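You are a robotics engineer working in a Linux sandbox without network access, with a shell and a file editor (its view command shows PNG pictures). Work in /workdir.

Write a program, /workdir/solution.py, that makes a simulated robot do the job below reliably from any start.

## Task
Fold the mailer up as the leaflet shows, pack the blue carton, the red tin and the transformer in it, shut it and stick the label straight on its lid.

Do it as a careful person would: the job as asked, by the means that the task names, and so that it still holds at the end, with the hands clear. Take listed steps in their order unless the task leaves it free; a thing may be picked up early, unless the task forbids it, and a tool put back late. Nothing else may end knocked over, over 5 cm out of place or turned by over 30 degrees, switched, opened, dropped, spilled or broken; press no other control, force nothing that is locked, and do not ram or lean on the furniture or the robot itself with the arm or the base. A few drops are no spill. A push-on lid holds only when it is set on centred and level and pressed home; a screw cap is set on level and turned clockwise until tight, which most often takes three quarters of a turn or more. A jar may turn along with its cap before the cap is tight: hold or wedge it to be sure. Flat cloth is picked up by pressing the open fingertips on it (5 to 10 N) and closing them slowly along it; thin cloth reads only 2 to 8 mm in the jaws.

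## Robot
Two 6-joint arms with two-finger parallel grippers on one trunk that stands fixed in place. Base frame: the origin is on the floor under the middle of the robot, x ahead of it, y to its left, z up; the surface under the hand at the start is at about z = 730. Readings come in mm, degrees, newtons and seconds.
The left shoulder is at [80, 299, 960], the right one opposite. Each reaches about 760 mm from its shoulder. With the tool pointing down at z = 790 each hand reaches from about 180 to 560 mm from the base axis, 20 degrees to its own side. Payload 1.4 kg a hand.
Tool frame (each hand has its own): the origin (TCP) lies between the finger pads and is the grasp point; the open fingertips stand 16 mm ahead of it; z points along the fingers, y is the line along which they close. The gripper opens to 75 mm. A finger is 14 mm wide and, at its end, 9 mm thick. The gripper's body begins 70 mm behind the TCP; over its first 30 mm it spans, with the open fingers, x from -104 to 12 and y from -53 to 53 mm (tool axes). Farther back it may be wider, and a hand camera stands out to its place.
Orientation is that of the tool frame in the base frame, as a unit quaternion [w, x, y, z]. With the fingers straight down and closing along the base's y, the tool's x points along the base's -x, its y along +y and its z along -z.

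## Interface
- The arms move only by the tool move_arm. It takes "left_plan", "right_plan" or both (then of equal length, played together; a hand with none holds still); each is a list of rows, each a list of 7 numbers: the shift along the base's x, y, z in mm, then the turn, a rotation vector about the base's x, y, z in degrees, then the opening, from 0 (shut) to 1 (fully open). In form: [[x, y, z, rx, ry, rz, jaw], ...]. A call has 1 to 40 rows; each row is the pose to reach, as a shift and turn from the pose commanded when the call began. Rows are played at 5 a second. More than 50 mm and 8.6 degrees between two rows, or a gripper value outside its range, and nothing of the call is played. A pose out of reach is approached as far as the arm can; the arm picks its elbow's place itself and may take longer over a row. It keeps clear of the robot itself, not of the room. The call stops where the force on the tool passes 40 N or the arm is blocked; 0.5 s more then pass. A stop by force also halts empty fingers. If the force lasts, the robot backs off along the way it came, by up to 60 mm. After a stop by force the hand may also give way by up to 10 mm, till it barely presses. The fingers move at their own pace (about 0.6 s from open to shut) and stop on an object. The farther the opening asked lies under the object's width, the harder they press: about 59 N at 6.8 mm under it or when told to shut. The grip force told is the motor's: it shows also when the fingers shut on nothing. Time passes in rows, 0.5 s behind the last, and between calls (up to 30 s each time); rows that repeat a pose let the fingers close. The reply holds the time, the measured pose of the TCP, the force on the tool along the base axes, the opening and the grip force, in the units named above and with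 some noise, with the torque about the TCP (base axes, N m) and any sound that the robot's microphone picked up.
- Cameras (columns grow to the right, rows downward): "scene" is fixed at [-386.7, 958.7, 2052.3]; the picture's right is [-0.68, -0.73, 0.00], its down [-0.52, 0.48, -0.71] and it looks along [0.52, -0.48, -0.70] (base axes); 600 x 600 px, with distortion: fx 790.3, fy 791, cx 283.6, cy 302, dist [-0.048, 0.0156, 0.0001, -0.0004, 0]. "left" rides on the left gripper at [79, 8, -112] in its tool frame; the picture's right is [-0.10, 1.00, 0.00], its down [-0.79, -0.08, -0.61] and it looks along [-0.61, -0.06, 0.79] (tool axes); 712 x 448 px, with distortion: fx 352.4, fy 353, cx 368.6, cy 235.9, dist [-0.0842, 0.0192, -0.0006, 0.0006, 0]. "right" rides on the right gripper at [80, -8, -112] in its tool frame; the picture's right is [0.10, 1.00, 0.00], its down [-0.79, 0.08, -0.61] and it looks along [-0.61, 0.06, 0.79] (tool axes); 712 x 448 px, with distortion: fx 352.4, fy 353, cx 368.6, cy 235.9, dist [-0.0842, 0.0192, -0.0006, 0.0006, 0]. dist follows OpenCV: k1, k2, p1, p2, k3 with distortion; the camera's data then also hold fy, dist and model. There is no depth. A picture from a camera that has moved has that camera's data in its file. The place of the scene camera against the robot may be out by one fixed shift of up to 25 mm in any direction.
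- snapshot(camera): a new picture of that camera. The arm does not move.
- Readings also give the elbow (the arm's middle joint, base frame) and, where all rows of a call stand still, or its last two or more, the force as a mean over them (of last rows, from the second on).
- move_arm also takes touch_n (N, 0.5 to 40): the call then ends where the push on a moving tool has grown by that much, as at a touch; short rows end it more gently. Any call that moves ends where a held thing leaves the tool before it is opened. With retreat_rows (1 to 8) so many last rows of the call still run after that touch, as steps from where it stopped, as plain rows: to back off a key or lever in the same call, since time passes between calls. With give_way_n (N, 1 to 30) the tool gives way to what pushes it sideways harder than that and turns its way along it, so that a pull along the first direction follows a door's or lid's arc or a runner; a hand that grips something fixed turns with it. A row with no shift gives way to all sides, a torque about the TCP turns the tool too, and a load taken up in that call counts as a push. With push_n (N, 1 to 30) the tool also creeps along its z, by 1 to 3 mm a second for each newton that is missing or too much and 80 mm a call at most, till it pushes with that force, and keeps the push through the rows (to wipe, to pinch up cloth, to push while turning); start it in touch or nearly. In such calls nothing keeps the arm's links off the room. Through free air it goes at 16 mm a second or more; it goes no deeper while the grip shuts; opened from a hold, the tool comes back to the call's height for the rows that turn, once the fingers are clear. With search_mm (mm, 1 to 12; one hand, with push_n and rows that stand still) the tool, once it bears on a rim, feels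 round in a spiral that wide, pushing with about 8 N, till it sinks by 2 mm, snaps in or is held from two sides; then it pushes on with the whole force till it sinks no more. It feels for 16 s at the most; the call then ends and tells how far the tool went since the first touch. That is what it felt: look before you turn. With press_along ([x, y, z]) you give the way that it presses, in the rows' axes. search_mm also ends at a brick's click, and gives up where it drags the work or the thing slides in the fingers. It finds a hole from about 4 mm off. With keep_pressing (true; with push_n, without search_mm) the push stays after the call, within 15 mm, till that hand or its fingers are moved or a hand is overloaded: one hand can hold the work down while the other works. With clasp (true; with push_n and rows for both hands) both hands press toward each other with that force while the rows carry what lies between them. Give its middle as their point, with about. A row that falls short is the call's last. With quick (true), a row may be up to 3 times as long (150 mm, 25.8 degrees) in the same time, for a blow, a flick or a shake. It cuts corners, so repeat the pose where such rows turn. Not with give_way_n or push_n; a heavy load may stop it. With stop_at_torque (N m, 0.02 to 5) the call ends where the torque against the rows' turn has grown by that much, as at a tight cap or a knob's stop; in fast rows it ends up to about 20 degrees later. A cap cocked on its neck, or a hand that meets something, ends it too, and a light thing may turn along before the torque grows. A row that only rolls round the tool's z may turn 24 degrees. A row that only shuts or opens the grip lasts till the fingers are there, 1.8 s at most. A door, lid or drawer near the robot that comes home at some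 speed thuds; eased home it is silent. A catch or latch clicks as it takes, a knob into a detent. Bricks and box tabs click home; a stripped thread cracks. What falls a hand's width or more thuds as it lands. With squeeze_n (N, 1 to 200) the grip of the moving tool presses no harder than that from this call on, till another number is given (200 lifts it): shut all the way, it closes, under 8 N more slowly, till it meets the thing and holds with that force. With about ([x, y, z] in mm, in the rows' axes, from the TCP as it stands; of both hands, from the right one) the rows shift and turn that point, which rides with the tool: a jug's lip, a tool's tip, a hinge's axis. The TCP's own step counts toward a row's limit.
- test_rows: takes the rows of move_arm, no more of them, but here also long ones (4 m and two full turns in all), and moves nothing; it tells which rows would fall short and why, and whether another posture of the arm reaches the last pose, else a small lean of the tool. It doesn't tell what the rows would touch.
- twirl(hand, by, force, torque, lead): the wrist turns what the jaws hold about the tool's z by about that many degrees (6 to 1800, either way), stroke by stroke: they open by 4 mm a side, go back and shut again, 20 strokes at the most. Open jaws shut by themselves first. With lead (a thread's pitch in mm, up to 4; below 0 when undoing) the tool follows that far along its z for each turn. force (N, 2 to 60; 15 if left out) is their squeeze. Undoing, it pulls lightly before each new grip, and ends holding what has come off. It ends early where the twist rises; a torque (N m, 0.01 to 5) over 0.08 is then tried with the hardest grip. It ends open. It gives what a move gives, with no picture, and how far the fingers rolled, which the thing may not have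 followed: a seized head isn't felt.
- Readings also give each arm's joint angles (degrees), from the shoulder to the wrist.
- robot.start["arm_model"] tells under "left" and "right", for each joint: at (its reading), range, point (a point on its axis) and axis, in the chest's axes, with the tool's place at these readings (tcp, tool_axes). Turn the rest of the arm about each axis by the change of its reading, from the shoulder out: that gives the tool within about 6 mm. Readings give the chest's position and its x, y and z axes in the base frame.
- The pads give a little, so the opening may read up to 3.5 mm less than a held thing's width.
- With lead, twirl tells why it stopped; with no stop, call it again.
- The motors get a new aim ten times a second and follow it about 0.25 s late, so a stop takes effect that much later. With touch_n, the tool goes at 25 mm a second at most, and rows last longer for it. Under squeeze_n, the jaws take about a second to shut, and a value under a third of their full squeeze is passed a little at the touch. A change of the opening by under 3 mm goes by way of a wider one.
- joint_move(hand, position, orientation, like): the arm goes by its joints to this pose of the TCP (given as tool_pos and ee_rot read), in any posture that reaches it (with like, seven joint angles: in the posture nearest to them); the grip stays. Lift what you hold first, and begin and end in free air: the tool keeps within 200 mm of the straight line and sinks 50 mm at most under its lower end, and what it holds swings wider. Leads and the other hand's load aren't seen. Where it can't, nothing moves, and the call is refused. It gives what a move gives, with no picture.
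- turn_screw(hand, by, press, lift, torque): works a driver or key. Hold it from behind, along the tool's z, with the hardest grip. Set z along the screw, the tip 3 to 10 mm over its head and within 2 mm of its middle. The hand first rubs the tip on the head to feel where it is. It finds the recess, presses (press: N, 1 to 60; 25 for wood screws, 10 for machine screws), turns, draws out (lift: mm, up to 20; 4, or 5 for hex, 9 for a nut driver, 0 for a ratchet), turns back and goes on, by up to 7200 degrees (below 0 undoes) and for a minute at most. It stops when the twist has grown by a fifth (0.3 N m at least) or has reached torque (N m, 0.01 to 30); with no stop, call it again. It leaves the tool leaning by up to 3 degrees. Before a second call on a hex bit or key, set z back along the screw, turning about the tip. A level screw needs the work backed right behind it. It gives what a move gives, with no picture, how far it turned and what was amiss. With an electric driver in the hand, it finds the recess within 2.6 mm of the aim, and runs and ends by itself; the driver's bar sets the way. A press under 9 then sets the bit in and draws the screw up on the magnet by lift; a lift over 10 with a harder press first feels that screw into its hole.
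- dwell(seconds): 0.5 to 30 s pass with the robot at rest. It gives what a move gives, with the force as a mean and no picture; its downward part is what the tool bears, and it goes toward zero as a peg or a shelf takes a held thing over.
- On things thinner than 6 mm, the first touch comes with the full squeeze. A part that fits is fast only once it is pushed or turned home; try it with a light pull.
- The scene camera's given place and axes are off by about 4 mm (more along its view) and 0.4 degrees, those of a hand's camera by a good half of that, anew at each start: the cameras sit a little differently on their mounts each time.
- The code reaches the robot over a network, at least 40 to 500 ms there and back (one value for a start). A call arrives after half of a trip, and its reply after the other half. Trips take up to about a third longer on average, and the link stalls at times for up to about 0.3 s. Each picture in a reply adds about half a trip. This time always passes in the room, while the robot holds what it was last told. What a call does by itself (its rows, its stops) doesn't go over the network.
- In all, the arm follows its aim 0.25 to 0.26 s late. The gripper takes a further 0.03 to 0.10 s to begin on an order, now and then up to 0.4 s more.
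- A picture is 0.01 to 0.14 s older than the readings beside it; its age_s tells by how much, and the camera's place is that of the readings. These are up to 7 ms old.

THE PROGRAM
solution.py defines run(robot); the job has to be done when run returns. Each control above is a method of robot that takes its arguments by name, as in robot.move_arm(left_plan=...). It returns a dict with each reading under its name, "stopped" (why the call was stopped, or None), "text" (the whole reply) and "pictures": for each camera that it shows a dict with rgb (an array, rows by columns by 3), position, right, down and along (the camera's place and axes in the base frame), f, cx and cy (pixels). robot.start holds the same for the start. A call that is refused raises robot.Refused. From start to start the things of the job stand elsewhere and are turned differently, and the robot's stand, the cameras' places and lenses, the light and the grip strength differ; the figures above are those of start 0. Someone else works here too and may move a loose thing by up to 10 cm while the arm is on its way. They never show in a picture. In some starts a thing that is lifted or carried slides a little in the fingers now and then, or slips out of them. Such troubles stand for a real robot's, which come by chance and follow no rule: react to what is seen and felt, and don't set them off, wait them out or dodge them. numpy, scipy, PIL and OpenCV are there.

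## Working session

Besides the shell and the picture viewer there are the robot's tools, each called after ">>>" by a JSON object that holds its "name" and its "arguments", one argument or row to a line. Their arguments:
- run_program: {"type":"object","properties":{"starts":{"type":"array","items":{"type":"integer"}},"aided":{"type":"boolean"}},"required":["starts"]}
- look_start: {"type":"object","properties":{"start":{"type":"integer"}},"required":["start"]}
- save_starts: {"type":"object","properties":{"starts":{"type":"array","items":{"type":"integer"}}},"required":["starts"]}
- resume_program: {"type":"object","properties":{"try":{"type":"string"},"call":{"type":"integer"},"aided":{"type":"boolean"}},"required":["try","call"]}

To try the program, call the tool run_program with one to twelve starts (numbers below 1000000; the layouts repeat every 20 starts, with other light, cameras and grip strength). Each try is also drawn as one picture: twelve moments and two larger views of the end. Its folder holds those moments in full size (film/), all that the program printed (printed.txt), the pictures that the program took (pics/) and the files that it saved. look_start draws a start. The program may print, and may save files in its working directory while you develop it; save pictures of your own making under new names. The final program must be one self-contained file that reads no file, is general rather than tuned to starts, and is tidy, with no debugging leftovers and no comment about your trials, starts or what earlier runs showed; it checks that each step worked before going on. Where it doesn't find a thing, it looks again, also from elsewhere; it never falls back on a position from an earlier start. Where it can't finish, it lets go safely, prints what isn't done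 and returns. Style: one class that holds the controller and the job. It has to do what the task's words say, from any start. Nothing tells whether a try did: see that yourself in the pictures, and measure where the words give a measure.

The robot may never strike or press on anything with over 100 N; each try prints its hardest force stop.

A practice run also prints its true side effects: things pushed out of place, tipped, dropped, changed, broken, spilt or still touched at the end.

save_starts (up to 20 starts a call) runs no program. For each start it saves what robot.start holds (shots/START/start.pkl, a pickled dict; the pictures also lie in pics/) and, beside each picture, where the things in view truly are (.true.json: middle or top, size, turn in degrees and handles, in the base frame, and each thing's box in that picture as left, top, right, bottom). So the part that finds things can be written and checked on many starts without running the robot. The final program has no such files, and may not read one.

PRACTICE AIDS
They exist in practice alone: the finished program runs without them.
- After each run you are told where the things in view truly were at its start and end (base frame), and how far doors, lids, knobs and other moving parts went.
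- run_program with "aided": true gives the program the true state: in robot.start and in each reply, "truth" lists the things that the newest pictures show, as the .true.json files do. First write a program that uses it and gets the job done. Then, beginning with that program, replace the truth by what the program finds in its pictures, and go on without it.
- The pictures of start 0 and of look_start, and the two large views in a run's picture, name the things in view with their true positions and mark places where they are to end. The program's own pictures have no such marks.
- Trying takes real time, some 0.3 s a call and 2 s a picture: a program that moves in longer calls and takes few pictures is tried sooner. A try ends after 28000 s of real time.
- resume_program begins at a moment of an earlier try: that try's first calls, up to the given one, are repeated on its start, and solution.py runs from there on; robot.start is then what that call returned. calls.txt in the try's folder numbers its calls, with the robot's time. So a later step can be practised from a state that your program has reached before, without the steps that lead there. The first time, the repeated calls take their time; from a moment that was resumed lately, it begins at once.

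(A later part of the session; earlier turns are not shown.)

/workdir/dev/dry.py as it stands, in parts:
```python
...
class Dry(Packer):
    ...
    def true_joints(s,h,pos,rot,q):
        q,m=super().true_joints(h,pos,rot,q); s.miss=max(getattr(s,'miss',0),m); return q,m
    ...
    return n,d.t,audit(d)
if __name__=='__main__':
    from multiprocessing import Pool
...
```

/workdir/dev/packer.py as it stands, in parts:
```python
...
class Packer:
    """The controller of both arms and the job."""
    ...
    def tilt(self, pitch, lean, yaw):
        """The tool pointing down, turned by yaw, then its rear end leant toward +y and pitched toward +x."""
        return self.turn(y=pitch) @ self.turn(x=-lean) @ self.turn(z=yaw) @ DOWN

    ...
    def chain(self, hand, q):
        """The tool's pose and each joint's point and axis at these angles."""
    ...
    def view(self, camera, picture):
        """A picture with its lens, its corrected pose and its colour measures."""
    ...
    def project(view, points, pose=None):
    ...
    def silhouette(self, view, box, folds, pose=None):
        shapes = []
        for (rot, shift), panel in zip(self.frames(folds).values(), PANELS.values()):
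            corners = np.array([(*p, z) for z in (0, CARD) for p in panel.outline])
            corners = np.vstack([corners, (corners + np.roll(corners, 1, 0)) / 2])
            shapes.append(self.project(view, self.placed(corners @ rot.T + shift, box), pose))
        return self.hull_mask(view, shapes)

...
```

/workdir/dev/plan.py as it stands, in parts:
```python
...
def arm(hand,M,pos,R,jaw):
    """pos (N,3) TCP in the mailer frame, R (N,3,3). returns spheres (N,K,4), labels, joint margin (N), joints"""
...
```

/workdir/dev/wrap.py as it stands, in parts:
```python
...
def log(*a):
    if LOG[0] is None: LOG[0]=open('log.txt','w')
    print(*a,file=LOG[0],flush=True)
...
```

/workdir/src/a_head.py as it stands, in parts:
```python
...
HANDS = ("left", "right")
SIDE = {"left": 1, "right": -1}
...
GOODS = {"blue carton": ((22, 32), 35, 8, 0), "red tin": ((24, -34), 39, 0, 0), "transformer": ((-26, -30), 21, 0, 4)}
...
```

>>> {"name": "run_program", "arguments": {
  "starts": [2,5,11,13,18,0],
  "aided": true
}}

```text
start 2: the program ran to its end; ended at 102 s after 58 calls; force stops 0; side effects: none; picture: runs/088_start2/film.png
truly, at the start (base frame, mm): mailer middle [324.0, 65.0, 742.0], turned -90.0 degrees; blue carton middle [536.0, 388.0, 752.0], turned 103.0 degrees; mailer inside top [328.0, 65.0, 744.0], turned -90.0 degrees; red tin middle [633.0, 372.0, 746.0], turned 26.0 degrees; transformer middle [583.0, 181.0, 752.0], turned -119.0 degrees; label middle [492.0, -210.0, 816.0], turned -90.0 degrees; mailer right front ear middle [237.0, -51.0, 742.0], turned to -0.0 degrees (shut 90.0, open 0.0); mailer right outer wall middle [324.0, -58.0, 742.0], turned to 0.0 degrees (shut 90.0, open 0.0); mailer right wall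 top middle [324.0, -90.0, 742.0], turned to -0.0 degrees (shut 90.0, open 0.0); mailer right inner wall middle [324.0, -122.0, 742.0], turned to -0.0 degrees (shut 90.0, open 0.0); mailer front wall middle [236.0, 65.0, 742.0], turned to 0.0 degrees (shut 90.0, open 0.0); mailer right back ear middle [411.0, -51.0, 742.0], turned to 0.0 degrees (shut 90.0, open 0.0); packing board middle [394.0, 65.0, 735.0], turned -90.0 degrees; mailer back wall middle [412.0, 65.0, 742.0], turned to -0.0 degrees (shut 90.0, open 0.0); mailer left inner wall middle [324.0, 252.0, 742.0], turned to -0.0 degrees (shut 90.0, open 0.0); mailer left wall top middle [324.0, 220.0, 742.0], turned to -0.0 degrees (shut 90.0, open 0.0)
truly, at the end (base frame, mm): mailer middle [324.0, 65.0, 742.0], turned -90.0 degrees; blue carton middle [536.0, 388.0, 752.0], turned 103.0 degrees; mailer inside top [328.0, 65.0, 744.0], turned -90.0 degrees; red tin middle [633.0, 372.0, 746.0], turned 26.0 degrees; transformer middle [583.0, 181.0, 752.0], turned -119.0 degrees; label middle [492.0, -210.0, 816.0], turned -90.0 degrees; mailer left inner wall middle [324.0, 252.0, 742.0], turned to -0.0 degrees (shut 90.0, open 0.0); mailer right inner wall middle [324.0, -122.0, 742.0], turned to -0.0 degrees (shut 90.0, open 0.0); mailer left wall top middle [324.0, 220.0, 742.0], turned to -0.0 degrees (shut 90.0, open 0.0); mailer right wall top middle [324.0, -90.0, 742.0], turned to -0.0 degrees (shut 90.0, open 0.0); mailer left outer wall middle [324.0, 187.0, 742.0], turned to 0.0 degrees (shut 90.0, open 0.0); mailer right outer wall middle [324.0, -58.0, 742.0], turned to 0.0 degrees (shut 90.0, open 0.0); mailer right front ear middle [237.0, -51.0, 742.0], turned to -0.0 degrees (shut 90.0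, open 0.0); mailer left front ear middle [237.0, 181.0, 742.0], turned to -0.0 degrees (shut 90.0, open 0.0); mailer left back ear middle [411.0, 181.0, 742.0], turned to 0.0 degrees (shut 90.0, open 0.0); mailer right back ear middle [411.0, -51.0, 742.0], turned to 0.0 degrees (shut 90.0, open 0.0)
truly, parts that move: mailer right front ear turns from 90 (shut) to 0 (open) degrees: -0 at the start, -0 to -0 on the way, -0 at the end; mailer right outer wall turns from 90 (shut) to 0 (open) degrees: 0 at the start, 0 to 0 on the way, 0 at the end; mailer right wall top turns from 90 (shut) to 0 (open) degrees: -0 at the start, -0 to -0 on the way, -0 at the end; mailer right inner wall turns from 90 (shut) to 0 (open) degrees: -0 at the start, -0 to -0 on the way, -0 at the end; mailer front wall turns from 90 (shut) to 0 (open) degrees: 0 at the start, 0 to 0 on the way, 0 at the end; mailer right back ear turns from 90 (shut) to 0 (open) degrees: 0 at the start, 0 to 0 on the way, 0 at the end; mailer back wall turns from 90 (shut) to 0 (open) degrees: -0 at the start, -0 to -0 on the way, -0 at the end; mailer left inner wall turns from 90 (shut) to 0 (open) degrees: -0 at the start, -0 to -0 on the way, -0 at the end

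start 5: the program ran to its end; ended at 102 s after 52 calls; force stops 0; side effects: none; picture: runs/088_start5/film.png
truly, at the start (base frame, mm): mailer middle [324.0, 165.0, 742.0], turned -90.0 degrees; blue carton middle [616.0, 507.0, 751.0], turned 129.0 degrees; mailer inside top [328.0, 165.0, 744.0], turned -90.0 degrees; red tin middle [530.0, 402.0, 751.0], turned -77.0 degrees; transformer middle [606.0, 383.0, 752.0], turned -91.0 degrees; label middle [492.0, -110.0, 816.0], turned -90.0 degrees; mailer right front ear middle [237.0, 49.0, 742.0], turned to -0.0 degrees (shut 90.0, open 0.0); mailer right outer wall middle [324.0, 42.0, 742.0], turned to 0.0 degrees (shut 90.0, open 0.0); mailer right wall top middle [324.0, 10.0, 742.0], turned to -0.0 degrees (shut 90.0, open 0.0); mailer right inner wall middle [324.0, -22.0, 742.0], turned to -0.0 degrees (shut 90.0, open 0.0); mailer right back ear middle [411.0, 49.0, 742.0], turned to 0.0 degrees (shut 90.0, open 0.0); mailer front wall middle [236.0, 165.0, 742.0], turned to 0.0 degrees (shut 90.0, open 0.0); mailer left inner wall middle [324.0, 352.0, 742.0], turned to -0.0 degrees (shut 90.0, open 0.0); mailer left wall top middle [324.0, 320.0, 742.0], turned to -0.0 degrees (shut 90.0, open 0.0); mailer left outer wall middle [324.0, 287.0, 742.0], turned to 0.0 degrees (shut 90.0, open 0.0); packing board middle [394.0, 165.0, 735.0], turned -90.0 degrees
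truly, at the end (base frame, mm): mailer middle [324.0, 165.0, 742.0], turned -90.0 degrees; blue carton middle [616.0, 507.0, 751.0], turned 129.0 degrees; mailer inside top [328.0, 165.0, 744.0], turned -90.0 degrees; red tin middle [530.0, 402.0, 751.0], turned -77.0 degrees; transformer middle [606.0, 383.0, 752.0], turned -91.0 degrees; label middle [492.0, -110.0, 816.0], turned -90.0 degrees; mailer right inner wall middle [324.0, -22.0, 742.0], turned to -0.0 degrees (shut 90.0, open 0.0); mailer left inner wall middle [324.0, 352.0, 742.0], turned to -0.0 degrees (shut 90.0, open 0.0); mailer right wall top middle [324.0, 10.0, 742.0], turned to -0.0 degrees (shut 90.0, open 0.0); mailer left wall top middle [324.0, 320.0, 742.0], turned to -0.0 degrees (shut 90.0, open 0.0); mailer right outer wall middle [324.0, 42.0, 742.0], turned to 0.0 degrees (shut 90.0, open 0.0); mailer left outer wall middle [324.0, 287.0, 742.0], turned to 0.0 degrees (shut 90.0, open 0.0); mailer right front ear middle [237.0, 49.0, 742.0], turned to -0.0 degrees (shut 90.0, open 0.0); mailer left front ear middle [237.0, 281.0, 742.0], turned to -0.0 degrees (shut 90.0, open 0.0); mailer right back ear middle [411.0, 49.0, 742.0], turned to 0.0 degrees (shut 90.0, open 0.0); mailer left back ear middle [411.0, 281.0, 742.0], turned to 0.0 degrees (shut 90.0, open 0.0)
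truly, parts that move: mailer right front ear turns from 90 (shut) to 0 (open) degrees: -0 at the start, -0 to -0 on the way, -0 at the end; mailer right outer wall turns from 90 (shut) to 0 (open) degrees: 0 at the start, 0 to 0 on the way, 0 at the end; mailer right wall top turns from 90 (shut) to 0 (open) degrees: -0 at the start, -0 to -0 on the way, -0 at the end; mailer right inner wall turns from 90 (shut) to 0 (open) degrees: -0 at the start, -0 to -0 on the way, -0 at the end; mailer right back ear turns from 90 (shut) to 0 (open) degrees: 0 at the start, 0 to 0 on the way, 0 at the end; mailer front wall turns from 90 (shut) to 0 (open) degrees: 0 at the start, 0 to 0 on the way, 0 at the end; mailer left inner wall turns from 90 (shut) to 0 (open) degrees: -0 at the start, -0 to -0 on the way, -0 at the end; mailer left wall top turns from 90 (shut) to 0 (open) degrees: -0 at the start, -0 to -0 on the way, -0 at the end

start 11: the program ran to its end; ended at 99 s after 56 calls; force stops 0; side effects: none; picture: runs/088_start11/film.png
truly, at the start (base frame, mm): mailer middle [320.0, 52.0, 742.0], turned -90.0 degrees; blue carton middle [589.0, 184.0, 752.0], turned 92.0 degrees; mailer inside top [324.0, 52.0, 744.0], turned -90.0 degrees; red tin middle [608.0, 373.0, 750.0], turned 89.0 degrees; transformer middle [467.0, 248.0, 752.0], turned 26.0 degrees; label middle [489.0, -223.0, 816.0], turned -90.0 degrees; mailer right front ear middle [233.0, -64.0, 742.0], turned to -0.0 degrees (shut 90.0, open 0.0); mailer right outer wall middle [320.0, -71.0, 742.0], turned to 0.0 degrees (shut 90.0, open 0.0); mailer front wall middle [232.0, 52.0, 742.0], turned to 0.0 degrees (shut 90.0, open 0.0); mailer right wall top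 middle [320.0, -103.0, 742.0], turned to -0.0 degrees (shut 90.0, open 0.0); mailer right inner wall middle [320.0, -135.0, 742.0], turned to -0.0 degrees (shut 90.0, open 0.0); mailer right back ear middle [407.0, -64.0, 742.0], turned to 0.0 degrees (shut 90.0, open 0.0); packing board middle [390.0, 52.0, 735.0], turned -90.0 degrees; mailer back wall middle [408.0, 52.0, 742.0], turned to -0.0 degrees (shut 90.0, open 0.0); mailer left inner wall middle [319.0, 239.0, 742.0], turned to -0.0 degrees (shut 90.0, open 0.0); mailer left wall top middle [319.0, 207.0, 742.0], turned to -0.0 degrees (shut 90.0, open 0.0)
truly, at the end (base frame, mm): mailer middle [320.0, 52.0, 742.0], turned -90.0 degrees; blue carton middle [589.0, 184.0, 752.0], turned 92.0 degrees; mailer inside top [324.0, 52.0, 744.0], turned -90.0 degrees; red tin middle [608.0, 373.0, 750.0], turned 89.0 degrees; transformer middle [467.0, 248.0, 752.0], turned 26.0 degrees; label middle [489.0, -223.0, 816.0], turned -90.0 degrees; mailer right inner wall middle [320.0, -135.0, 742.0], turned to -0.0 degrees (shut 90.0, open 0.0); mailer left inner wall middle [319.0, 239.0, 742.0], turned to -0.0 degrees (shut 90.0, open 0.0); mailer right wall top middle [320.0, -103.0, 742.0], turned to -0.0 degrees (shut 90.0, open 0.0); mailer left wall top middle [319.0, 207.0, 742.0], turned to -0.0 degrees (shut 90.0, open 0.0); mailer right outer wall middle [320.0, -71.0, 742.0], turned to 0.0 degrees (shut 90.0, open 0.0); mailer left outer wall middle [319.0, 174.0, 742.0], turned to 0.0 degrees (shut 90.0, open 0.0); mailer right front ear middle [233.0, -64.0, 742.0], turned to -0.0 degrees (shut 90.0, open 0.0); mailer left front ear middle [233.0, 168.0, 742.0], turned to -0.0 degrees (shut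 90.0, open 0.0); mailer right back ear middle [407.0, -64.0, 742.0], turned to 0.0 degrees (shut 90.0, open 0.0); mailer left back ear middle [406.0, 168.0, 742.0], turned to 0.0 degrees (shut 90.0, open 0.0)
truly, parts that move: mailer right front ear turns from 90 (shut) to 0 (open) degrees: -0 at the start, -0 to -0 on the way, -0 at the end; mailer right outer wall turns from 90 (shut) to 0 (open) degrees: 0 at the start, 0 to 0 on the way, 0 at the end; mailer front wall turns from 90 (shut) to 0 (open) degrees: 0 at the start, 0 to 0 on the way, 0 at the end; mailer right wall top turns from 90 (shut) to 0 (open) degrees: -0 at the start, -0 to -0 on the way, -0 at the end; mailer right inner wall turns from 90 (shut) to 0 (open) degrees: -0 at the start, -0 to -0 on the way, -0 at the end; mailer right back ear turns from 90 (shut) to 0 (open) degrees: 0 at the start, 0 to 0 on the way, 0 at the end; mailer back wall turns from 90 (shut) to 0 (open) degrees: -0 at the start, -0 to -0 on the way, -0 at the end; mailer left inner wall turns from 90 (shut) to 0 (open) degrees: -0 at the start, -0 to -0 on the way, -0 at the end

start 13: the program ran to its end; ended at 104 s after 54 calls; force stops 0; side effects: none; picture: runs/088_start13/film.png
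truly, at the start (base frame, mm): mailer middle [374.0, 115.0, 742.0], turned -90.0 degrees; blue carton middle [670.0, 416.0, 749.0], turned -171.0 degrees; mailer inside top [378.0, 115.0, 744.0], turned -90.0 degrees; red tin middle [514.0, 347.0, 751.0], turned 151.0 degrees; transformer middle [449.0, 460.0, 752.0], turned 171.0 degrees; label middle [542.0, -160.0, 816.0], turned -90.0 degrees; mailer right front ear middle [287.0, -1.0, 742.0], turned to -0.0 degrees (shut 90.0, open 0.0); mailer right outer wall middle [374.0, -8.0, 742.0], turned to 0.0 degrees (shut 90.0, open 0.0); mailer right wall top middle [374.0, -40.0, 742.0], turned to -0.0 degrees (shut 90.0, open 0.0); mailer front wall middle [286.0, 115.0, 742.0], turned to 0.0 degrees (shut 90.0, open 0.0); mailer right inner wall middle [374.0, -72.0, 742.0], turned to -0.0 degrees (shut 90.0, open 0.0); mailer right back ear middle [461.0, -1.0, 742.0], turned to 0.0 degrees (shut 90.0, open 0.0); mailer left front ear middle [287.0, 231.0, 742.0], turned to -0.0 degrees (shut 90.0, open 0.0); mailer left wall top middle [374.0, 270.0, 742.0], turned to -0.0 degrees (shut 90.0, open 0.0); mailer left inner wall middle [374.0, 302.0, 742.0], turned to -0.0 degrees (shut 90.0, open 0.0); packing board middle [444.0, 115.0, 735.0], turned -90.0 degrees
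truly, at the end (base frame, mm): mailer middle [374.0, 115.0, 742.0], turned -90.0 degrees; blue carton middle [670.0, 416.0, 749.0], turned -171.0 degrees; mailer inside top [378.0, 115.0, 744.0], turned -90.0 degrees; red tin middle [514.0, 347.0, 751.0], turned 151.0 degrees; transformer middle [449.0, 460.0, 752.0], turned 171.0 degrees; label middle [542.0, -160.0, 816.0], turned -90.0 degrees; mailer right inner wall middle [374.0, -72.0, 742.0], turned to -0.0 degrees (shut 90.0, open 0.0); mailer left inner wall middle [374.0, 302.0, 742.0], turned to -0.0 degrees (shut 90.0, open 0.0); mailer right wall top middle [374.0, -40.0, 742.0], turned to -0.0 degrees (shut 90.0, open 0.0); mailer left wall top middle [374.0, 270.0, 742.0], turned to -0.0 degrees (shut 90.0, open 0.0); mailer right outer wall middle [374.0, -8.0, 742.0], turned to 0.0 degrees (shut 90.0, open 0.0); mailer left outer wall middle [374.0, 237.0, 742.0], turned to 0.0 degrees (shut 90.0, open 0.0); mailer right front ear middle [287.0, -1.0, 742.0], turned to -0.0 degrees (shut 90.0, open 0.0); mailer left front ear middle [287.0, 231.0, 742.0], turned to -0.0 degrees (shut 90.0, open 0.0); mailer right back ear middle [461.0, -1.0, 742.0], turned to 0.0 degrees (shut 90.0, open 0.0); mailer left back ear middle [461.0, 231.0, 742.0], turned to 0.0 degrees (shut 90.0, open 0.0)
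truly, parts that move: mailer right front ear turns from 90 (shut) to 0 (open) degrees: -0 at the start, -0 to -0 on the way, -0 at the end; mailer right outer wall turns from 90 (shut) to 0 (open) degrees: 0 at the start, 0 to 0 on the way, 0 at the end; mailer right wall top turns from 90 (shut) to 0 (open) degrees: -0 at the start, -0 to -0 on the way, -0 at the end; mailer front wall turns from 90 (shut) to 0 (open) degrees: 0 at the start, 0 to 0 on the way, 0 at the end; mailer right inner wall turns from 90 (shut) to 0 (open) degrees: -0 at the start, -0 to -0 on the way, -0 at the end; mailer right back ear turns from 90 (shut) to 0 (open) degrees: 0 at the start, 0 to 0 on the way, 0 at the end; mailer left front ear turns from 90 (shut) to 0 (open) degrees: -0 at the start, -0 to -0 on the way, -0 at the end; mailer left wall top turns from 90 (shut) to 0 (open) degrees: -0 at the start, -0 to -0 on the way, -0 at the end

start 18: the program ran to its end; ended at 93 s after 54 calls; force stops 0; side effects: none; picture: runs/088_start18/film.png
truly, at the start (base frame, mm): mailer middle [425.0, 63.0, 742.0], turned -89.0 degrees; blue carton middle [639.0, 411.0, 752.0], turned 12.0 degrees; mailer inside top [429.0, 63.0, 744.0], turned -89.0 degrees; red tin middle [619.0, 256.0, 751.0], turned 62.0 degrees; transformer middle [696.0, 200.0, 752.0], turned -66.0 degrees; label middle [600.0, -208.0, 816.0], turned -89.0 degrees; cable reeler supply drum middle [170.0, 680.0, 1030.0], turned to 0.0 degrees (shut 0.0, open 360.0); mailer right front ear middle [341.0, -55.0, 742.0], turned to -0.0 degrees (shut 90.0, open 0.0); mailer right wall top middle [429.0, -92.0, 742.0], turned to -0.0 degrees (shut 90.0, open 0.0); mailer right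 outer wall middle [428.0, -59.0, 742.0], turned to 0.0 degrees (shut 90.0, open 0.0); mailer right inner wall middle [430.0, -123.0, 742.0], turned to -0.0 degrees (shut 90.0, open 0.0); mailer front wall middle [337.0, 61.0, 742.0], turned to 0.0 degrees (shut 90.0, open 0.0); mailer right back ear middle [514.0, -51.0, 742.0], turned to 0.0 degrees (shut 90.0, open 0.0); packing board middle [495.0, 65.0, 735.0], turned -89.0 degrees; mailer back wall middle [513.0, 65.0, 742.0], turned to -0.0 degrees (shut 90.0, open 0.0); mailer left front ear middle [335.0, 177.0, 742.0], turned to -0.0 degrees (shut 90.0, open 0.0)
truly, at the end (base frame, mm): mailer middle [425.0, 63.0, 742.0], turned -89.0 degrees; blue carton middle [639.0, 411.0, 752.0], turned 12.0 degrees; mailer inside top [429.0, 63.0, 744.0], turned -89.0 degrees; red tin middle [619.0, 256.0, 751.0], turned 62.0 degrees; transformer middle [696.0, 200.0, 752.0], turned -66.0 degrees; label middle [600.0, -208.0, 816.0], turned -89.0 degrees; mailer right inner wall middle [430.0, -123.0, 742.0], turned to -0.0 degrees (shut 90.0, open 0.0); mailer left inner wall middle [420.0, 250.0, 742.0], turned to -0.0 degrees (shut 90.0, open 0.0); mailer right wall top middle [429.0, -92.0, 742.0], turned to -0.0 degrees (shut 90.0, open 0.0); mailer left wall top middle [421.0, 218.0, 742.0], turned to -0.0 degrees (shut 90.0, open 0.0); mailer right outer wall middle [428.0, -59.0, 742.0], turned to 0.0 degrees (shut 90.0, open 0.0); mailer left outer wall middle [422.0, 186.0, 742.0], turned to 0.0 degrees (shut 90.0, open 0.0); mailer right front ear middle [341.0, -55.0, 742.0], turned to -0.0 degrees (shut 90.0, open 0.0); mailer left front ear middle [335.0, 177.0, 742.0], turned to -0.0 degrees (shut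 90.0, open 0.0); mailer left back ear middle [509.0, 181.0, 742.0], turned to 0.0 degrees (shut 90.0, open 0.0); mailer right back ear middle [514.0, -51.0, 742.0], turned to 0.0 degrees (shut 90.0, open 0.0)
truly, parts that move: cable reeler supply drum turns from 0 (shut) to 360 (open) degrees: 0 at the start, 0 to 0 on the way, 0 at the end; mailer right front ear turns from 90 (shut) to 0 (open) degrees: -0 at the start, -0 to -0 on the way, -0 at the end; mailer right wall top turns from 90 (shut) to 0 (open) degrees: -0 at the start, -0 to -0 on the way, -0 at the end; mailer right outer wall turns from 90 (shut) to 0 (open) degrees: 0 at the start, 0 to 0 on the way, 0 at the end; mailer right inner wall turns from 90 (shut) to 0 (open) degrees: -0 at the start, -0 to -0 on the way, -0 at the end; mailer front wall turns from 90 (shut) to 0 (open) degrees: 0 at the start, 0 to 0 on the way, 0 at the end; mailer right back ear turns from 90 (shut) to 0 (open) degrees: 0 at the start, 0 to 0 on the way, 0 at the end; mailer back wall turns from 90 (shut) to 0 (open) degrees: -0 at the start, -0 to -0 on the way, -0 at the end

start 0: the program ran to its end; ended at 96 s after 46 calls; force stops 0; side effects: none; picture: runs/088_start0/film.png
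truly, at the start (base frame, mm): mailer middle [377.0, 174.0, 742.0], turned -91.0 degrees; blue carton middle [608.0, 436.0, 752.0], turned -58.0 degrees; mailer inside top [381.0, 174.0, 744.0], turned -91.0 degrees; red tin middle [494.0, 436.0, 751.0], turned -180.0 degrees; transformer middle [636.0, 305.0, 752.0], turned -98.0 degrees; label middle [542.0, -103.0, 816.0], turned -91.0 degrees; mailer left front ear middle [292.0, 291.0, 742.0], turned to -0.0 degrees (shut 90.0, open 0.0); mailer right front ear middle [289.0, 59.0, 742.0], turned to -0.0 degrees (shut 90.0, open 0.0); mailer right wall top middle [375.0, 19.0, 742.0], turned to -0.0 degrees (shut 90.0, open 0.0); mailer left outer wall middle [379.0, 296.0, 742.0], turned to 0.0 degrees (shut 90.0, open 0.0); mailer right inner wall middle [375.0, -13.0, 742.0], turned to -0.0 degrees (shut 90.0, open 0.0); mailer front wall middle [290.0, 175.0, 742.0], turned to 0.0 degrees (shut 90.0, open 0.0); mailer right outer wall middle [376.0, 51.0, 742.0], turned to 0.0 degrees (shut 90.0, open 0.0); mailer left wall top middle [379.0, 329.0, 742.0], turned to -0.0 degrees (shut 90.0, open 0.0); mailer left inner wall middle [379.0, 361.0, 742.0], turned to -0.0 degrees (shut 90.0, open 0.0); mailer left back ear middle [465.0, 289.0, 742.0], turned to 0.0 degrees (shut 90.0, open 0.0)
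truly, at the end (base frame, mm): mailer middle [377.0, 174.0, 742.0], turned -91.0 degrees; blue carton middle [608.0, 436.0, 752.0], turned -58.0 degrees; mailer inside top [381.0, 174.0, 744.0], turned -91.0 degrees; red tin middle [494.0, 436.0, 751.0], turned -180.0 degrees; transformer middle [636.0, 305.0, 752.0], turned -98.0 degrees; label middle [542.0, -103.0, 816.0], turned -91.0 degrees; mailer left inner wall middle [379.0, 361.0, 742.0], turned to -0.0 degrees (shut 90.0, open 0.0); mailer right inner wall middle [375.0, -13.0, 742.0], turned to -0.0 degrees (shut 90.0, open 0.0); mailer left wall top middle [379.0, 329.0, 742.0], turned to -0.0 degrees (shut 90.0, open 0.0); mailer right wall top middle [375.0, 19.0, 742.0], turned to -0.0 degrees (shut 90.0, open 0.0); mailer right outer wall middle [376.0, 51.0, 742.0], turned to 0.0 degrees (shut 90.0, open 0.0); mailer left outer wall middle [379.0, 296.0, 742.0], turned to 0.0 degrees (shut 90.0, open 0.0); mailer right front ear middle [289.0, 59.0, 742.0], turned to -0.0 degrees (shut 90.0, open 0.0); mailer left front ear middle [292.0, 291.0, 742.0], turned to -0.0 degrees (shut 90.0, open 0.0); mailer right back ear middle [463.0, 57.0, 742.0], turned to 0.0 degrees (shut 90.0, open 0.0); mailer left back ear middle [465.0, 289.0, 742.0], turned to 0.0 degrees (shut 90.0, open 0.0)
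truly, parts that move: mailer left front ear turns from 90 (shut) to 0 (open) degrees: -0 at the start, -0 to -0 on the way, -0 at the end; mailer right front ear turns from 90 (shut) to 0 (open) degrees: -0 at the start, -0 to -0 on the way, -0 at the end; mailer right wall top turns from 90 (shut) to 0 (open) degrees: -0 at the start, -0 to -0 on the way, -0 at the end; mailer left outer wall turns from 90 (shut) to 0 (open) degrees: 0 at the start, 0 to 0 on the way, 0 at the end; mailer right inner wall turns from 90 (shut) to 0 (open) degrees: -0 at the start, -0 to -0 on the way, -0 at the end; mailer front wall turns from 90 (shut) to 0 (open) degrees: 0 at the start, 0 to 0 on the way, 0 at the end; mailer right outer wall turns from 90 (shut) to 0 (open) degrees: 0 at the start, 0 to 0 on the way, 0 at the end; mailer left wall top turns from 90 (shut) to 0 (open) degrees: -0 at the start, -0 to -0 on the way, -0 at the end
```

```bash
cd /workdir; for d in $(ls runs | tail -6); do echo == $d; grep -v "look \|main:" runs/$d/log.txt | cut -c1-200; done
```

```text
== 088_start0
== step 0 finding the mailer call 0 clock 0 real 0
#1 calibrate:3 M(377,174,742) y-1 t0 l e(0,-1,0) F(-3,-2,-1) w74.9 r e(-1,-1,1) F(1,-1,0) w74.8
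  fit 14 [0.6 0.8 0.7 0.8 0.9 0.6 0.7 0.4 0.9 0.6 0.6 0.6 0.6 0.5] [-0.4 -0.4 -3.4] [ 0.  -0.2 -3.2]
  calibrated [384.5 176.7  -0.7] offs [7.5 2.7 0.3]
(120, 260) 0
(250, 280) 0
(250, 170) 0
(60, 300) 0
-36.28564707505165
-2.5961468782902264
27.823559946337202
#44 locate:4 l e(1,-1,-0) F(-3,-1,-1) w74.9 r e(-0,1,1) F(-0,-0,-0) w74.8
  located [384.  175.6  -0.6] err [-0.5 -1.1  0.2] n 403 
real 140 s
== 088_start11
== step 0 finding the mailer call 0 clock 0 real 0
#1 calibrate:3 M(320,52,742) y0 t0 l e(3,-1,0) F(1,-0,0) w75.0 r e(-1,-1,1) F(1,0,-2) w75.3
  fit 18 [0.7 1.  0.5 0.7 0.6 0.5 0.6 0.7 0.7 0.8 0.9 0.7 0.8 0.6 0.5 0.6 0.9 0.8] [-1.7 -1.1 -3.1] [-0.7  1.2 -5.6]
  calibrated [323.7  53.6   0.4] offs [3.7 1.6 0.4]
(120, 260) 0
(250, 280) 0
(250, 170) 0
(60, 300) 0
2.7727935943882227
29.12580064090803
36.37812668794022
#54 locate:4 l e(-1,1,0) F(0,-0,-0) w75.0 r e(-2,2,2) F(1,1,-0) w75.3
  located [323.   54.9   0.3] err [-0.7  1.4 -0.1] n 440 
real 157 s
== 088_start13
== step 0 finding the mailer call 0 clock 0 real 0
#1 calibrate:3 M(374,115,742) y0 t0 l e(0,0,-1) F(3,0,1) w75.0 r e(-0,0,0) F(0,0,-1) w75.2
  fit 17 [0.7 1.  0.5 0.8 0.6 0.5 0.7 0.6 0.6 0.9 1.2 0.8 0.6 0.6 0.5 0.8 0.6] [-0.6 -0.4 -3.7] [-1.  -0.2 -4.3]
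  calibrated [365.1 113.7  -0.1] offs [-8.9 -1.3 -0.1]
(120, 260) 0
(250, 280) 0
(250, 170) 0
(60, 300) 0
-17.50129203937335
22.58843112737512
35.48278861396956
#52 locate:4 l e(1,-0,0) F(-2,-0,-0) w75.0 r e(-0,-0,1) F(1,0,0) w75.2
  located [363.7 113.2  -0. ] err [-1.4 -0.5  0.1] n 448 
real 154 s
== 088_start18
== step 0 finding the mailer call 0 clock 0 real 0
#1 calibrate:3 M(425,63,742) y1 t0 l e(1,-0,0) F(2,0,1) w74.8 r e(-1,-1,1) F(2,1,2) w74.9
  fit 18 [0.7 1.1 0.7 0.8 0.5 0.6 0.6 0.6 0.8 1.  1.  1.1 1.  0.6 0.6 0.7 0.9 0.8] [-0.9 -0.8 -3.4] [-1.3 -0.5 -5.7]
  calibrated [415.7  54.9   0.3] offs [-9.3 -8.1 -0.7]
(120, 260) 0
(250, 280) 0
(250, 170) 0
(60, 300) 0
-34.7218488760275
-5.963922495687597
25.130096998862438
#52 locate:4 l e(-1,-1,1) F(2,1,-0) w74.8 r e(1,1,0) F(2,1,0) w74.9
  located [414.5  55.9   0.5] err [-1.2  1.1  0.2] n 396 
real 149 s
== 088_start2
== step 0 finding the mailer call 0 clock 0 real 0
#1 calibrate:3 M(324,65,742) y0 t0 l e(1,1,-1) F(-2,0,-0) w74.9 r e(-0,-0,0) F(1,1,0) w75.1
  fit 18 [1.  1.  0.5 0.6 0.5 0.6 0.7 0.6 0.8 0.8 0.9 1.  0.9 0.7 0.5 0.4 1.  1.3] [-0.8  0.1 -2.7] [-0.9 -0.7 -4.8]
  calibrated [331.7  62.   -0.3] offs [ 7.7 -3.  -0.3]
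(120, 260) 0
(250, 280) 0
(250, 170) 0
(60, 300) 0
6.575765965566016
32.65521988446332
40.16981848359167
#56 locate:4 l e(-0,-0,0) F(-2,0,-1) w74.9 r e(-0,-0,0) F(1,2,0) w75.1
  located [330.6  60.9  -0.2] err [-1.1 -1.   0.1] n 453 
real 155 s
== 088_start5
== step 0 finding the mailer call 0 clock 0 real 0
#1 calibrate:3 M(324,165,742) y0 t0 l e(-1,0,-0) F(2,1,0) w75.3 r e(-1,-1,2) F(2,0,0) w75.1
  fit 16 [0.8 0.8 0.5 0.5 0.7 0.6 0.7 0.6 0.8 0.9 1.2 1.1 0.6 0.9 0.7 0.4] [-0.7 -0.4 -3.9] [-0.8  0.5 -4.4]
  calibrated [311.9 166.7   0.2] offs [-12.1   1.7   0.2]
(120, 260) 0
(250, 280) 0
(250, 170) 0
(60, 300) 0
-2.0123033185059884
29.916921275348237
43.066488950763315
#50 locate:4 l e(1,-1,0) F(-2,-2,-1) w75.3 r e(-1,1,2) F(1,1,-0) w75.1
  located [311.  164.6   0.4] err [-0.9 -2.1  0.1] n 403 
real 158 s
```

```bash
cd /workdir; cat > dev/vm.py <<'E'
import sys,pickle,numpy as np,cv2
def load(f):
    v=pickle.load(open(f,'rb')); rgb=v['rgb']=v['rgb'].astype(np.float32)
    v['redness']=np.log((rgb[...,0]+8)/(rgb[...,1]+8)); v['warmth']=rgb[...,0]-.5*(rgb[...,1]+rgb[...,2]); v['card']=(v['redness']>.15).astype(np.float32)-(v['redness']<-.1); return v
def mont(ims,cols,scale,out='/workdir/pics/m.png',names=None):
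    ims=[cv2.resize(np.ascontiguousarray(i).astype(np.uint8),None,fx=scale,fy=scale,interpolation=cv2.INTER_AREA) for i in ims]
    H=max(i.shape[0] for i in ims); W=max(i.shape[1] for i in ims); M=np.zeros((H*((len(ims)+cols-1)//cols),W*cols,3),np.uint8)
    for k,i in enumerate(ims):
        if names: cv2.putText(i,names[k],(2,12),0,.45,(255,255,0),1)
        M[k//cols*H:k//cols*H+i.shape[0],k%cols*W:k%cols*W+i.shape[1]]=i
    cv2.imwrite(out,M[...,::-1])
if __name__=='__main__':
    fs=sys.argv[3:]; mont([load(f)['rgb'] for f in fs],int(sys.argv[1]),float(sys.argv[2]),names=[f.split('/')[-3][4:]+' '+f.split('/')[-1][:-4] for f in fs])
E
python3 dev/vm.py 3 0.62 $(for s in 2 11 13; do ls runs/088_start$s/views/*left.pkl | sed -n '1,2p'; ls runs/088_start$s/views/*right.pkl | tail -2 | head -1; done)
```

```text
(no output)
```

View /workdir/pics/m.png

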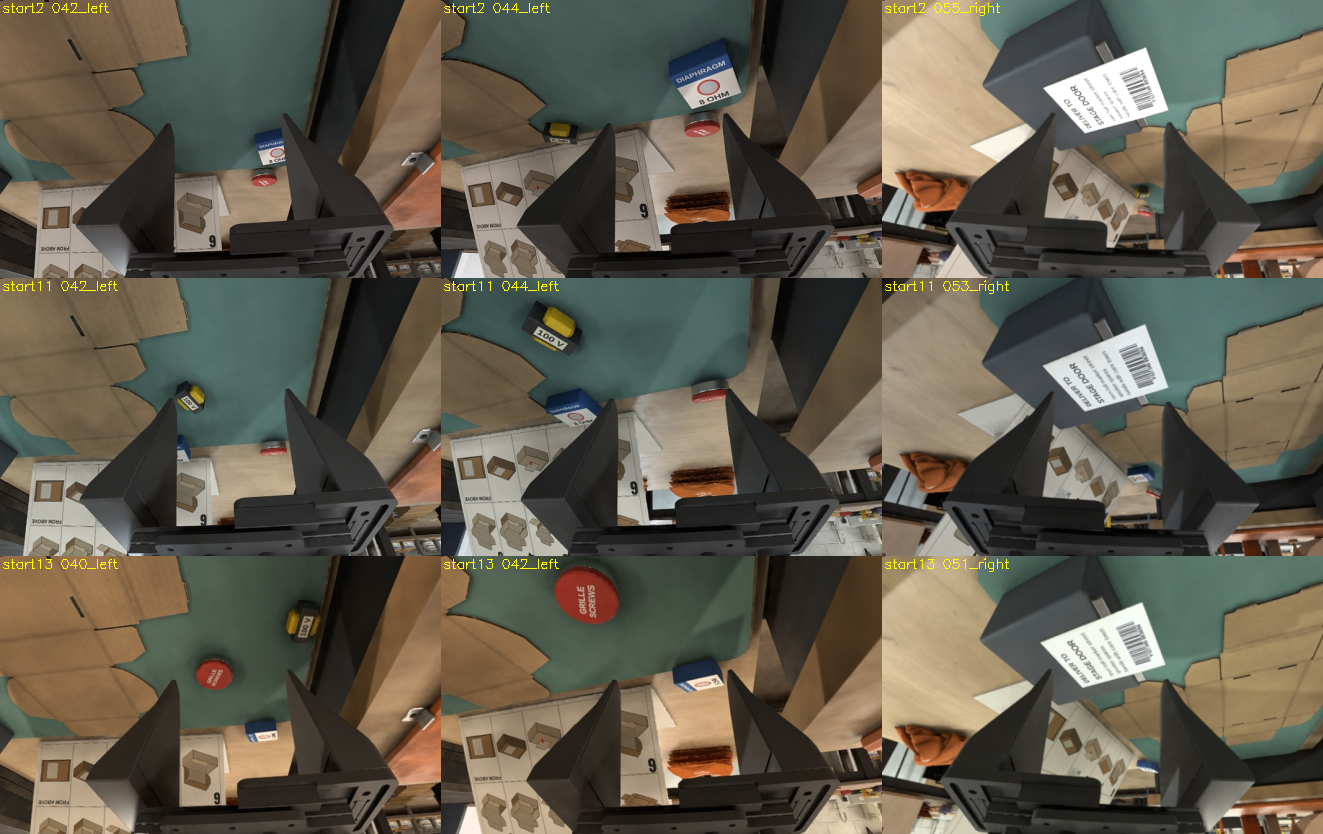

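```bash
cd /workdir; cat > dev/g1.py <<'E'
import sys,glob; sys.path.insert(0,'/workdir/dev')
from vm import *; from packer import Packer,GOODS
ims=[];names=[]
for name in GOODS:
    c=[]
    for f in sorted(glob.glob('/workdir/runs/088*/views/*left.pkl')):
        v=load(f)
        if name in v['truth']:
            t=v['truth'][name]; p=np.array(t['centre'])+[*v['offs'][:2],0]; u=Packer.project(v,p); d=np.linalg.norm(p-v['pos']); r=int(353*48/d)
            if r<u[0]<712-r and r<u[1]<200: c.append((d,cv2.resize(v['rgb'][int(u[1])-r:int(u[1])+r,int(u[0])-r:int(u[0])+r],(210,210),interpolation=cv2.INTER_CUBIC).clip(0,255),t))
    print(name,len(c),{k:x for k,x in c[0][2].items() if k!='box'})
    c=c[::max(1,len(c)//6)][:6]
    for d,i,t in c+c[:6-len(c)]: ims.append(i); names.append('d%d y%d t%d'%(d,t['yaw'],t['tilt']))
mont(ims,6,1,names=names)
E
python3 dev/g1.py
```

```text
blue carton 9 {'name': 'blue carton', 'centre': [608.0, 436.0, 752.0], 'size': [56.0, 56.0, 22.0], 'yaw': -58.0, 'tilt': 0, 'foot_top_z': [741.0, 763.0]}
red tin 8 {'name': 'red tin', 'centre': [494.0, 436.0, 751.0], 'size': [50.0, 50.0, 20.0], 'yaw': -180.0, 'tilt': 0, 'foot_top_z': [741.0, 761.0]}
transformer 9 {'name': 'transformer', 'centre': [636.0, 305.0, 752.0], 'size': [44.0, 34.0, 22.0], 'yaw': -98.0, 'tilt': 0, 'foot_top_z': [741.0, 763.0]}
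```

View /workdir/pics/m.png

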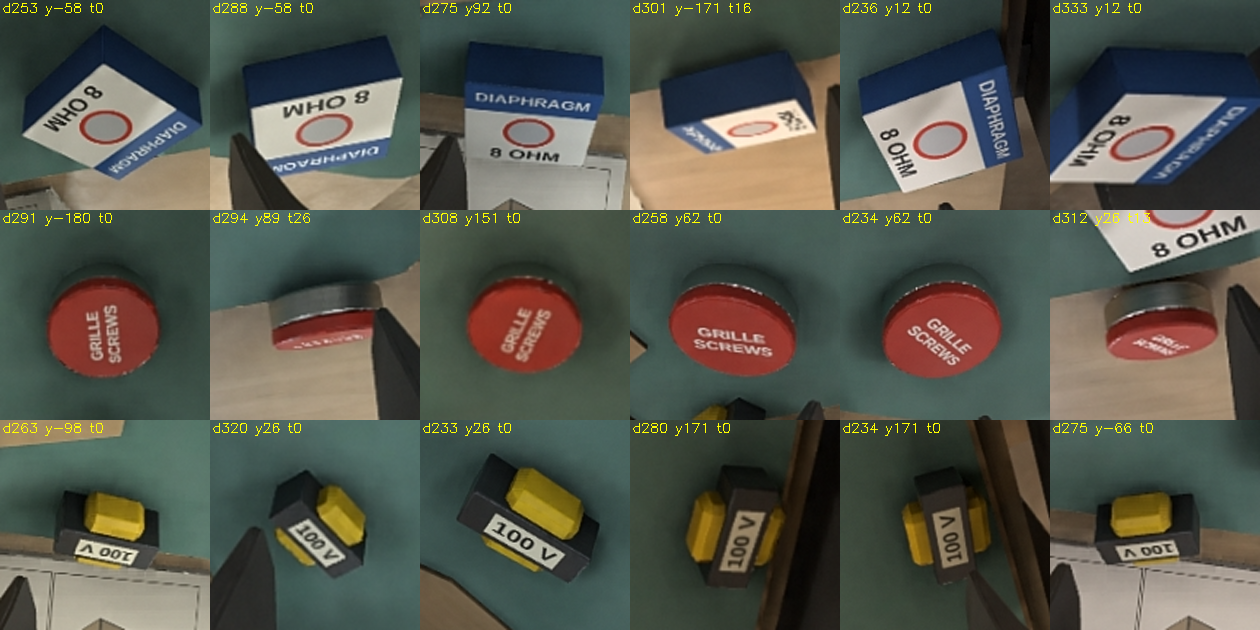

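```bash
cd /workdir; python3 - <<'E'
import sys; sys.path.insert(0,'dev')
from dry import *
d=Dry(9)
for h in HANDS:
    R=d.tilt(-30,10,20); pos=np.array([450,SIDE[h]*250,800.]); q,m=d.true_joints(h,pos,R,d.model[h]['at']); p,r,pts,ax=d.chain(h,q)
    S,L,_,_=plan.arm(h,(0,0),(pos-[0,0,741])[None],R[None],0); S=S[0]+[0,0,741,0]
    print(pts,ax*10); print('W',pos+R@[-44,0,-166],'motor',S[L=='motor'],'j5',S[L=='j5'],'fore',S[L=='fore'][-1])
from vm import *
import glob
for f in sorted(glob.glob('runs/088*/views/*left.pkl'))[1::5]:
    v=load(f); L=np.log(v['rgb']+8)
    def at(p): u=Packer.project(v,p).astype(int); x=L[max(0,u[1]-2):u[1]+3,u[0]-2:u[0]+3].reshape(-1,3).mean(0); return '(%.2f %.2f %.1f)'%(x[0]-x[1],x[2]-x[1],x[1])
    x=L[400:420,300:340].reshape(-1,3).mean(0); print(f[5:22],'mat',at(np.array([*v['home'][:2],741])+[130,290,0]),'gripper (%.2f %.2f %.1f)'%(x[0]-x[1],x[2]-x[1],x[1]))
E
```

```text
[[  60.2  300.   919.1]
 [  80.2  299.6  960. ]
 [ 188.   297.6 1200.9]
 [ 368.   294.4 1024.2]
 [ 439.3  293.1  980.1]
 [ 422.6  287.6  930.1]] [[  0.    0.  -10. ]
 [  0.2  10.    0. ]
 [  0.2  10.   -0. ]
 [  0.2  10.   -0. ]
 [  8.6  -0.2   5. ]
 [ -4.9   1.7   8.5]]
W [405.4 293.6 960. ] motor [[ 444.3  292.9  982.6   31. ]
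 [ 459.4  292.7  991.4   31. ]
 [ 474.5  292.4 1000.2   31. ]] j5 [[ 368.   282.3 1024.    34. ]
 [ 368.4  306.3 1024.    34. ]] fore [ 188.3  297.6 1200.7   30. ]
[[  60.2 -300.   919.1]
 [  79.5 -294.7  960. ]
 [ 193.1 -263.9 1196.2]
 [ 373.  -215.  1026.3]
 [ 439.2 -197.1  978. ]
 [ 422.6 -212.4  930.1]] [[ 0.   0.  10. ]
 [-2.6  9.7  0. ]
 [-2.6  9.7  0. ]
 [-2.6  9.7 -0. ]
 [-8.6 -2.3 -4.5]
 [ 4.9 -1.7 -8.5]]
W [ 405.4 -206.4  960. ] motor [[ 444.2 -195.8  980.2   31. ]
 [ 459.2 -191.7  988.1   31. ]
 [ 474.3 -187.7  996.    31. ]] j5 [[ 376.4 -226.7 1026.1   34. ]
 [ 370.1 -203.5 1026.1   34. ]] fore [ 193.4 -263.8 1196.    30. ]
088_start0/views/ mat (-0.05 -0.07 4.6) gripper (0.11 -0.19 3.2)
088_start11/views mat (-0.11 -0.05 4.8) gripper (0.02 -0.09 3.0)
088_start13/views mat (-0.15 -0.18 4.4) gripper (0.21 -0.25 3.1)
088_start18/views mat (nan nan nan) gripper (0.12 -0.18 3.1)
088_start2/views/ mat (-0.05 -0.08 4.5) gripper (0.17 -0.17 3.1)
088_start5/views/ mat (-0.17 -0.14 4.7) gripper (0.14 -0.22 3.3)<stdin>:12: RuntimeWarning: Mean of empty slice.
numpy/_core/_methods.py:136: RuntimeWarning: invalid value encountered in divide
  ret = um.true_divide(
```

```bash
cd /workdir; python3 - <<'E'
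import sys; sys.path.insert(0,'dev')
from dry import *
from vm import *
np.set_printoptions(precision=2)
def stats(d,v,box):
    m=d.silhouette(v,box,{}); k=np.ones((25,25),np.uint8); m=m.copy(); L=np.log(v['rgb']+8); rg=L[...,0]-L[...,1]; bg=L[...,2]-L[...,1]
    top=np.zeros_like(m); top[:175]=1
    ins=(cv2.erode(m,k)&top)>0; ring=((cv2.dilate(m,np.ones((61,61),np.uint8))-cv2.dilate(m,k))&top)>0
    if ins.sum()<500 or ring.sum()<500: return
    f=lambda x:np.percentile(x,[10,50,90])
    return 'card rg',f(rg[ins]),'bg %.2f'%np.median(bg[ins]),'mat rg',f(rg[ring]),'bg %.2f'%np.median(bg[ring]),'G %.1f'%np.median(L[...,1][ring]),'grip %.2f %.2f'%(np.median(rg[385:440,200:550]),np.median(bg[385:440,200:550]))
for n in range(0,20):
    d=Dry(n); v=d.view('right',d.robot.start['pictures']['right']); s=stats(d,v,d.box)
    if s and n%2: print(n,*s)
import glob
for f in sorted(glob.glob('runs/088*/views/*left.pkl'))[4::5]:
    v=load(f); print(f[9:16],*stats(d,v,v['box']))
E
```

```text
1 card rg [0.2  0.22 0.24] bg -0.35 mat rg [-0.23 -0.2  -0.18] bg -0.14 G 4.5 grip 0.08 -0.11
5 card rg [0.22 0.24 0.26] bg -0.37 mat rg [-0.2  -0.17 -0.14] bg -0.16 G 4.8 grip 0.10 -0.12
7 card rg [0.19 0.21 0.22] bg -0.36 mat rg [-0.23 -0.2   0.2 ] bg -0.16 G 4.8 grip 0.07 -0.12
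9 card rg [0.21 0.22 0.24] bg -0.34 mat rg [-0.21 -0.19 -0.04] bg -0.13 G 4.9 grip 0.08 -0.09
11 card rg [0.13 0.15 0.16] bg -0.25 mat rg [-0.3  -0.28 -0.26] bg -0.05 G 4.8 grip 0.00 -0.02
13 card rg [0.14 0.16 0.18] bg -0.33 mat rg [-0.28 -0.25  0.16] bg -0.13 G 4.8 grip 0.02 -0.09
15 card rg [0.17 0.19 0.22] bg -0.29 mat rg [-0.24 -0.21  0.17] bg -0.09 G 4.8 grip 0.06 -0.06
17 card rg [0.18 0.2  0.21] bg -0.27 mat rg [-0.23 -0.21 -0.19] bg -0.06 G 4.9 grip 0.06 -0.04
19 card rg [0.19 0.22 0.24] bg -0.34 mat rg [-0.23 -0.2   0.21] bg -0.13 G 4.7 grip 0.07 -0.09
start0/ card rg [0.15 0.16 0.18] bg -0.31 mat rg [-0.28 -0.26  0.04] bg -0.11 G 4.7 grip 0.05 -0.08
start11 card rg [0.14 0.15 0.16] bg -0.26 mat rg [-0.31 -0.28  0.01] bg -0.06 G 4.5 grip 0.02 -0.04
start13 card rg [0.25 0.26 0.27] bg -0.38 mat rg [-0.19 -0.16  0.12] bg -0.17 G 4.6 grip 0.14 -0.14
start18 card rg [0.19 0.21 0.22] bg -0.28 mat rg [-0.25 -0.23  0.08] bg -0.07 G 4.7 grip 0.11 -0.06
start2/ card rg [0.19 0.2  0.21] bg -0.27 mat rg [-0.26 -0.23  0.07] bg -0.07 G 4.4 grip 0.12 -0.07
start5/ card rg [0.23 0.24 0.26] bg -0.36 mat rg [-0.21 -0.18  0.11] bg -0.15 G 4.7 grip 0.15 -0.14
```

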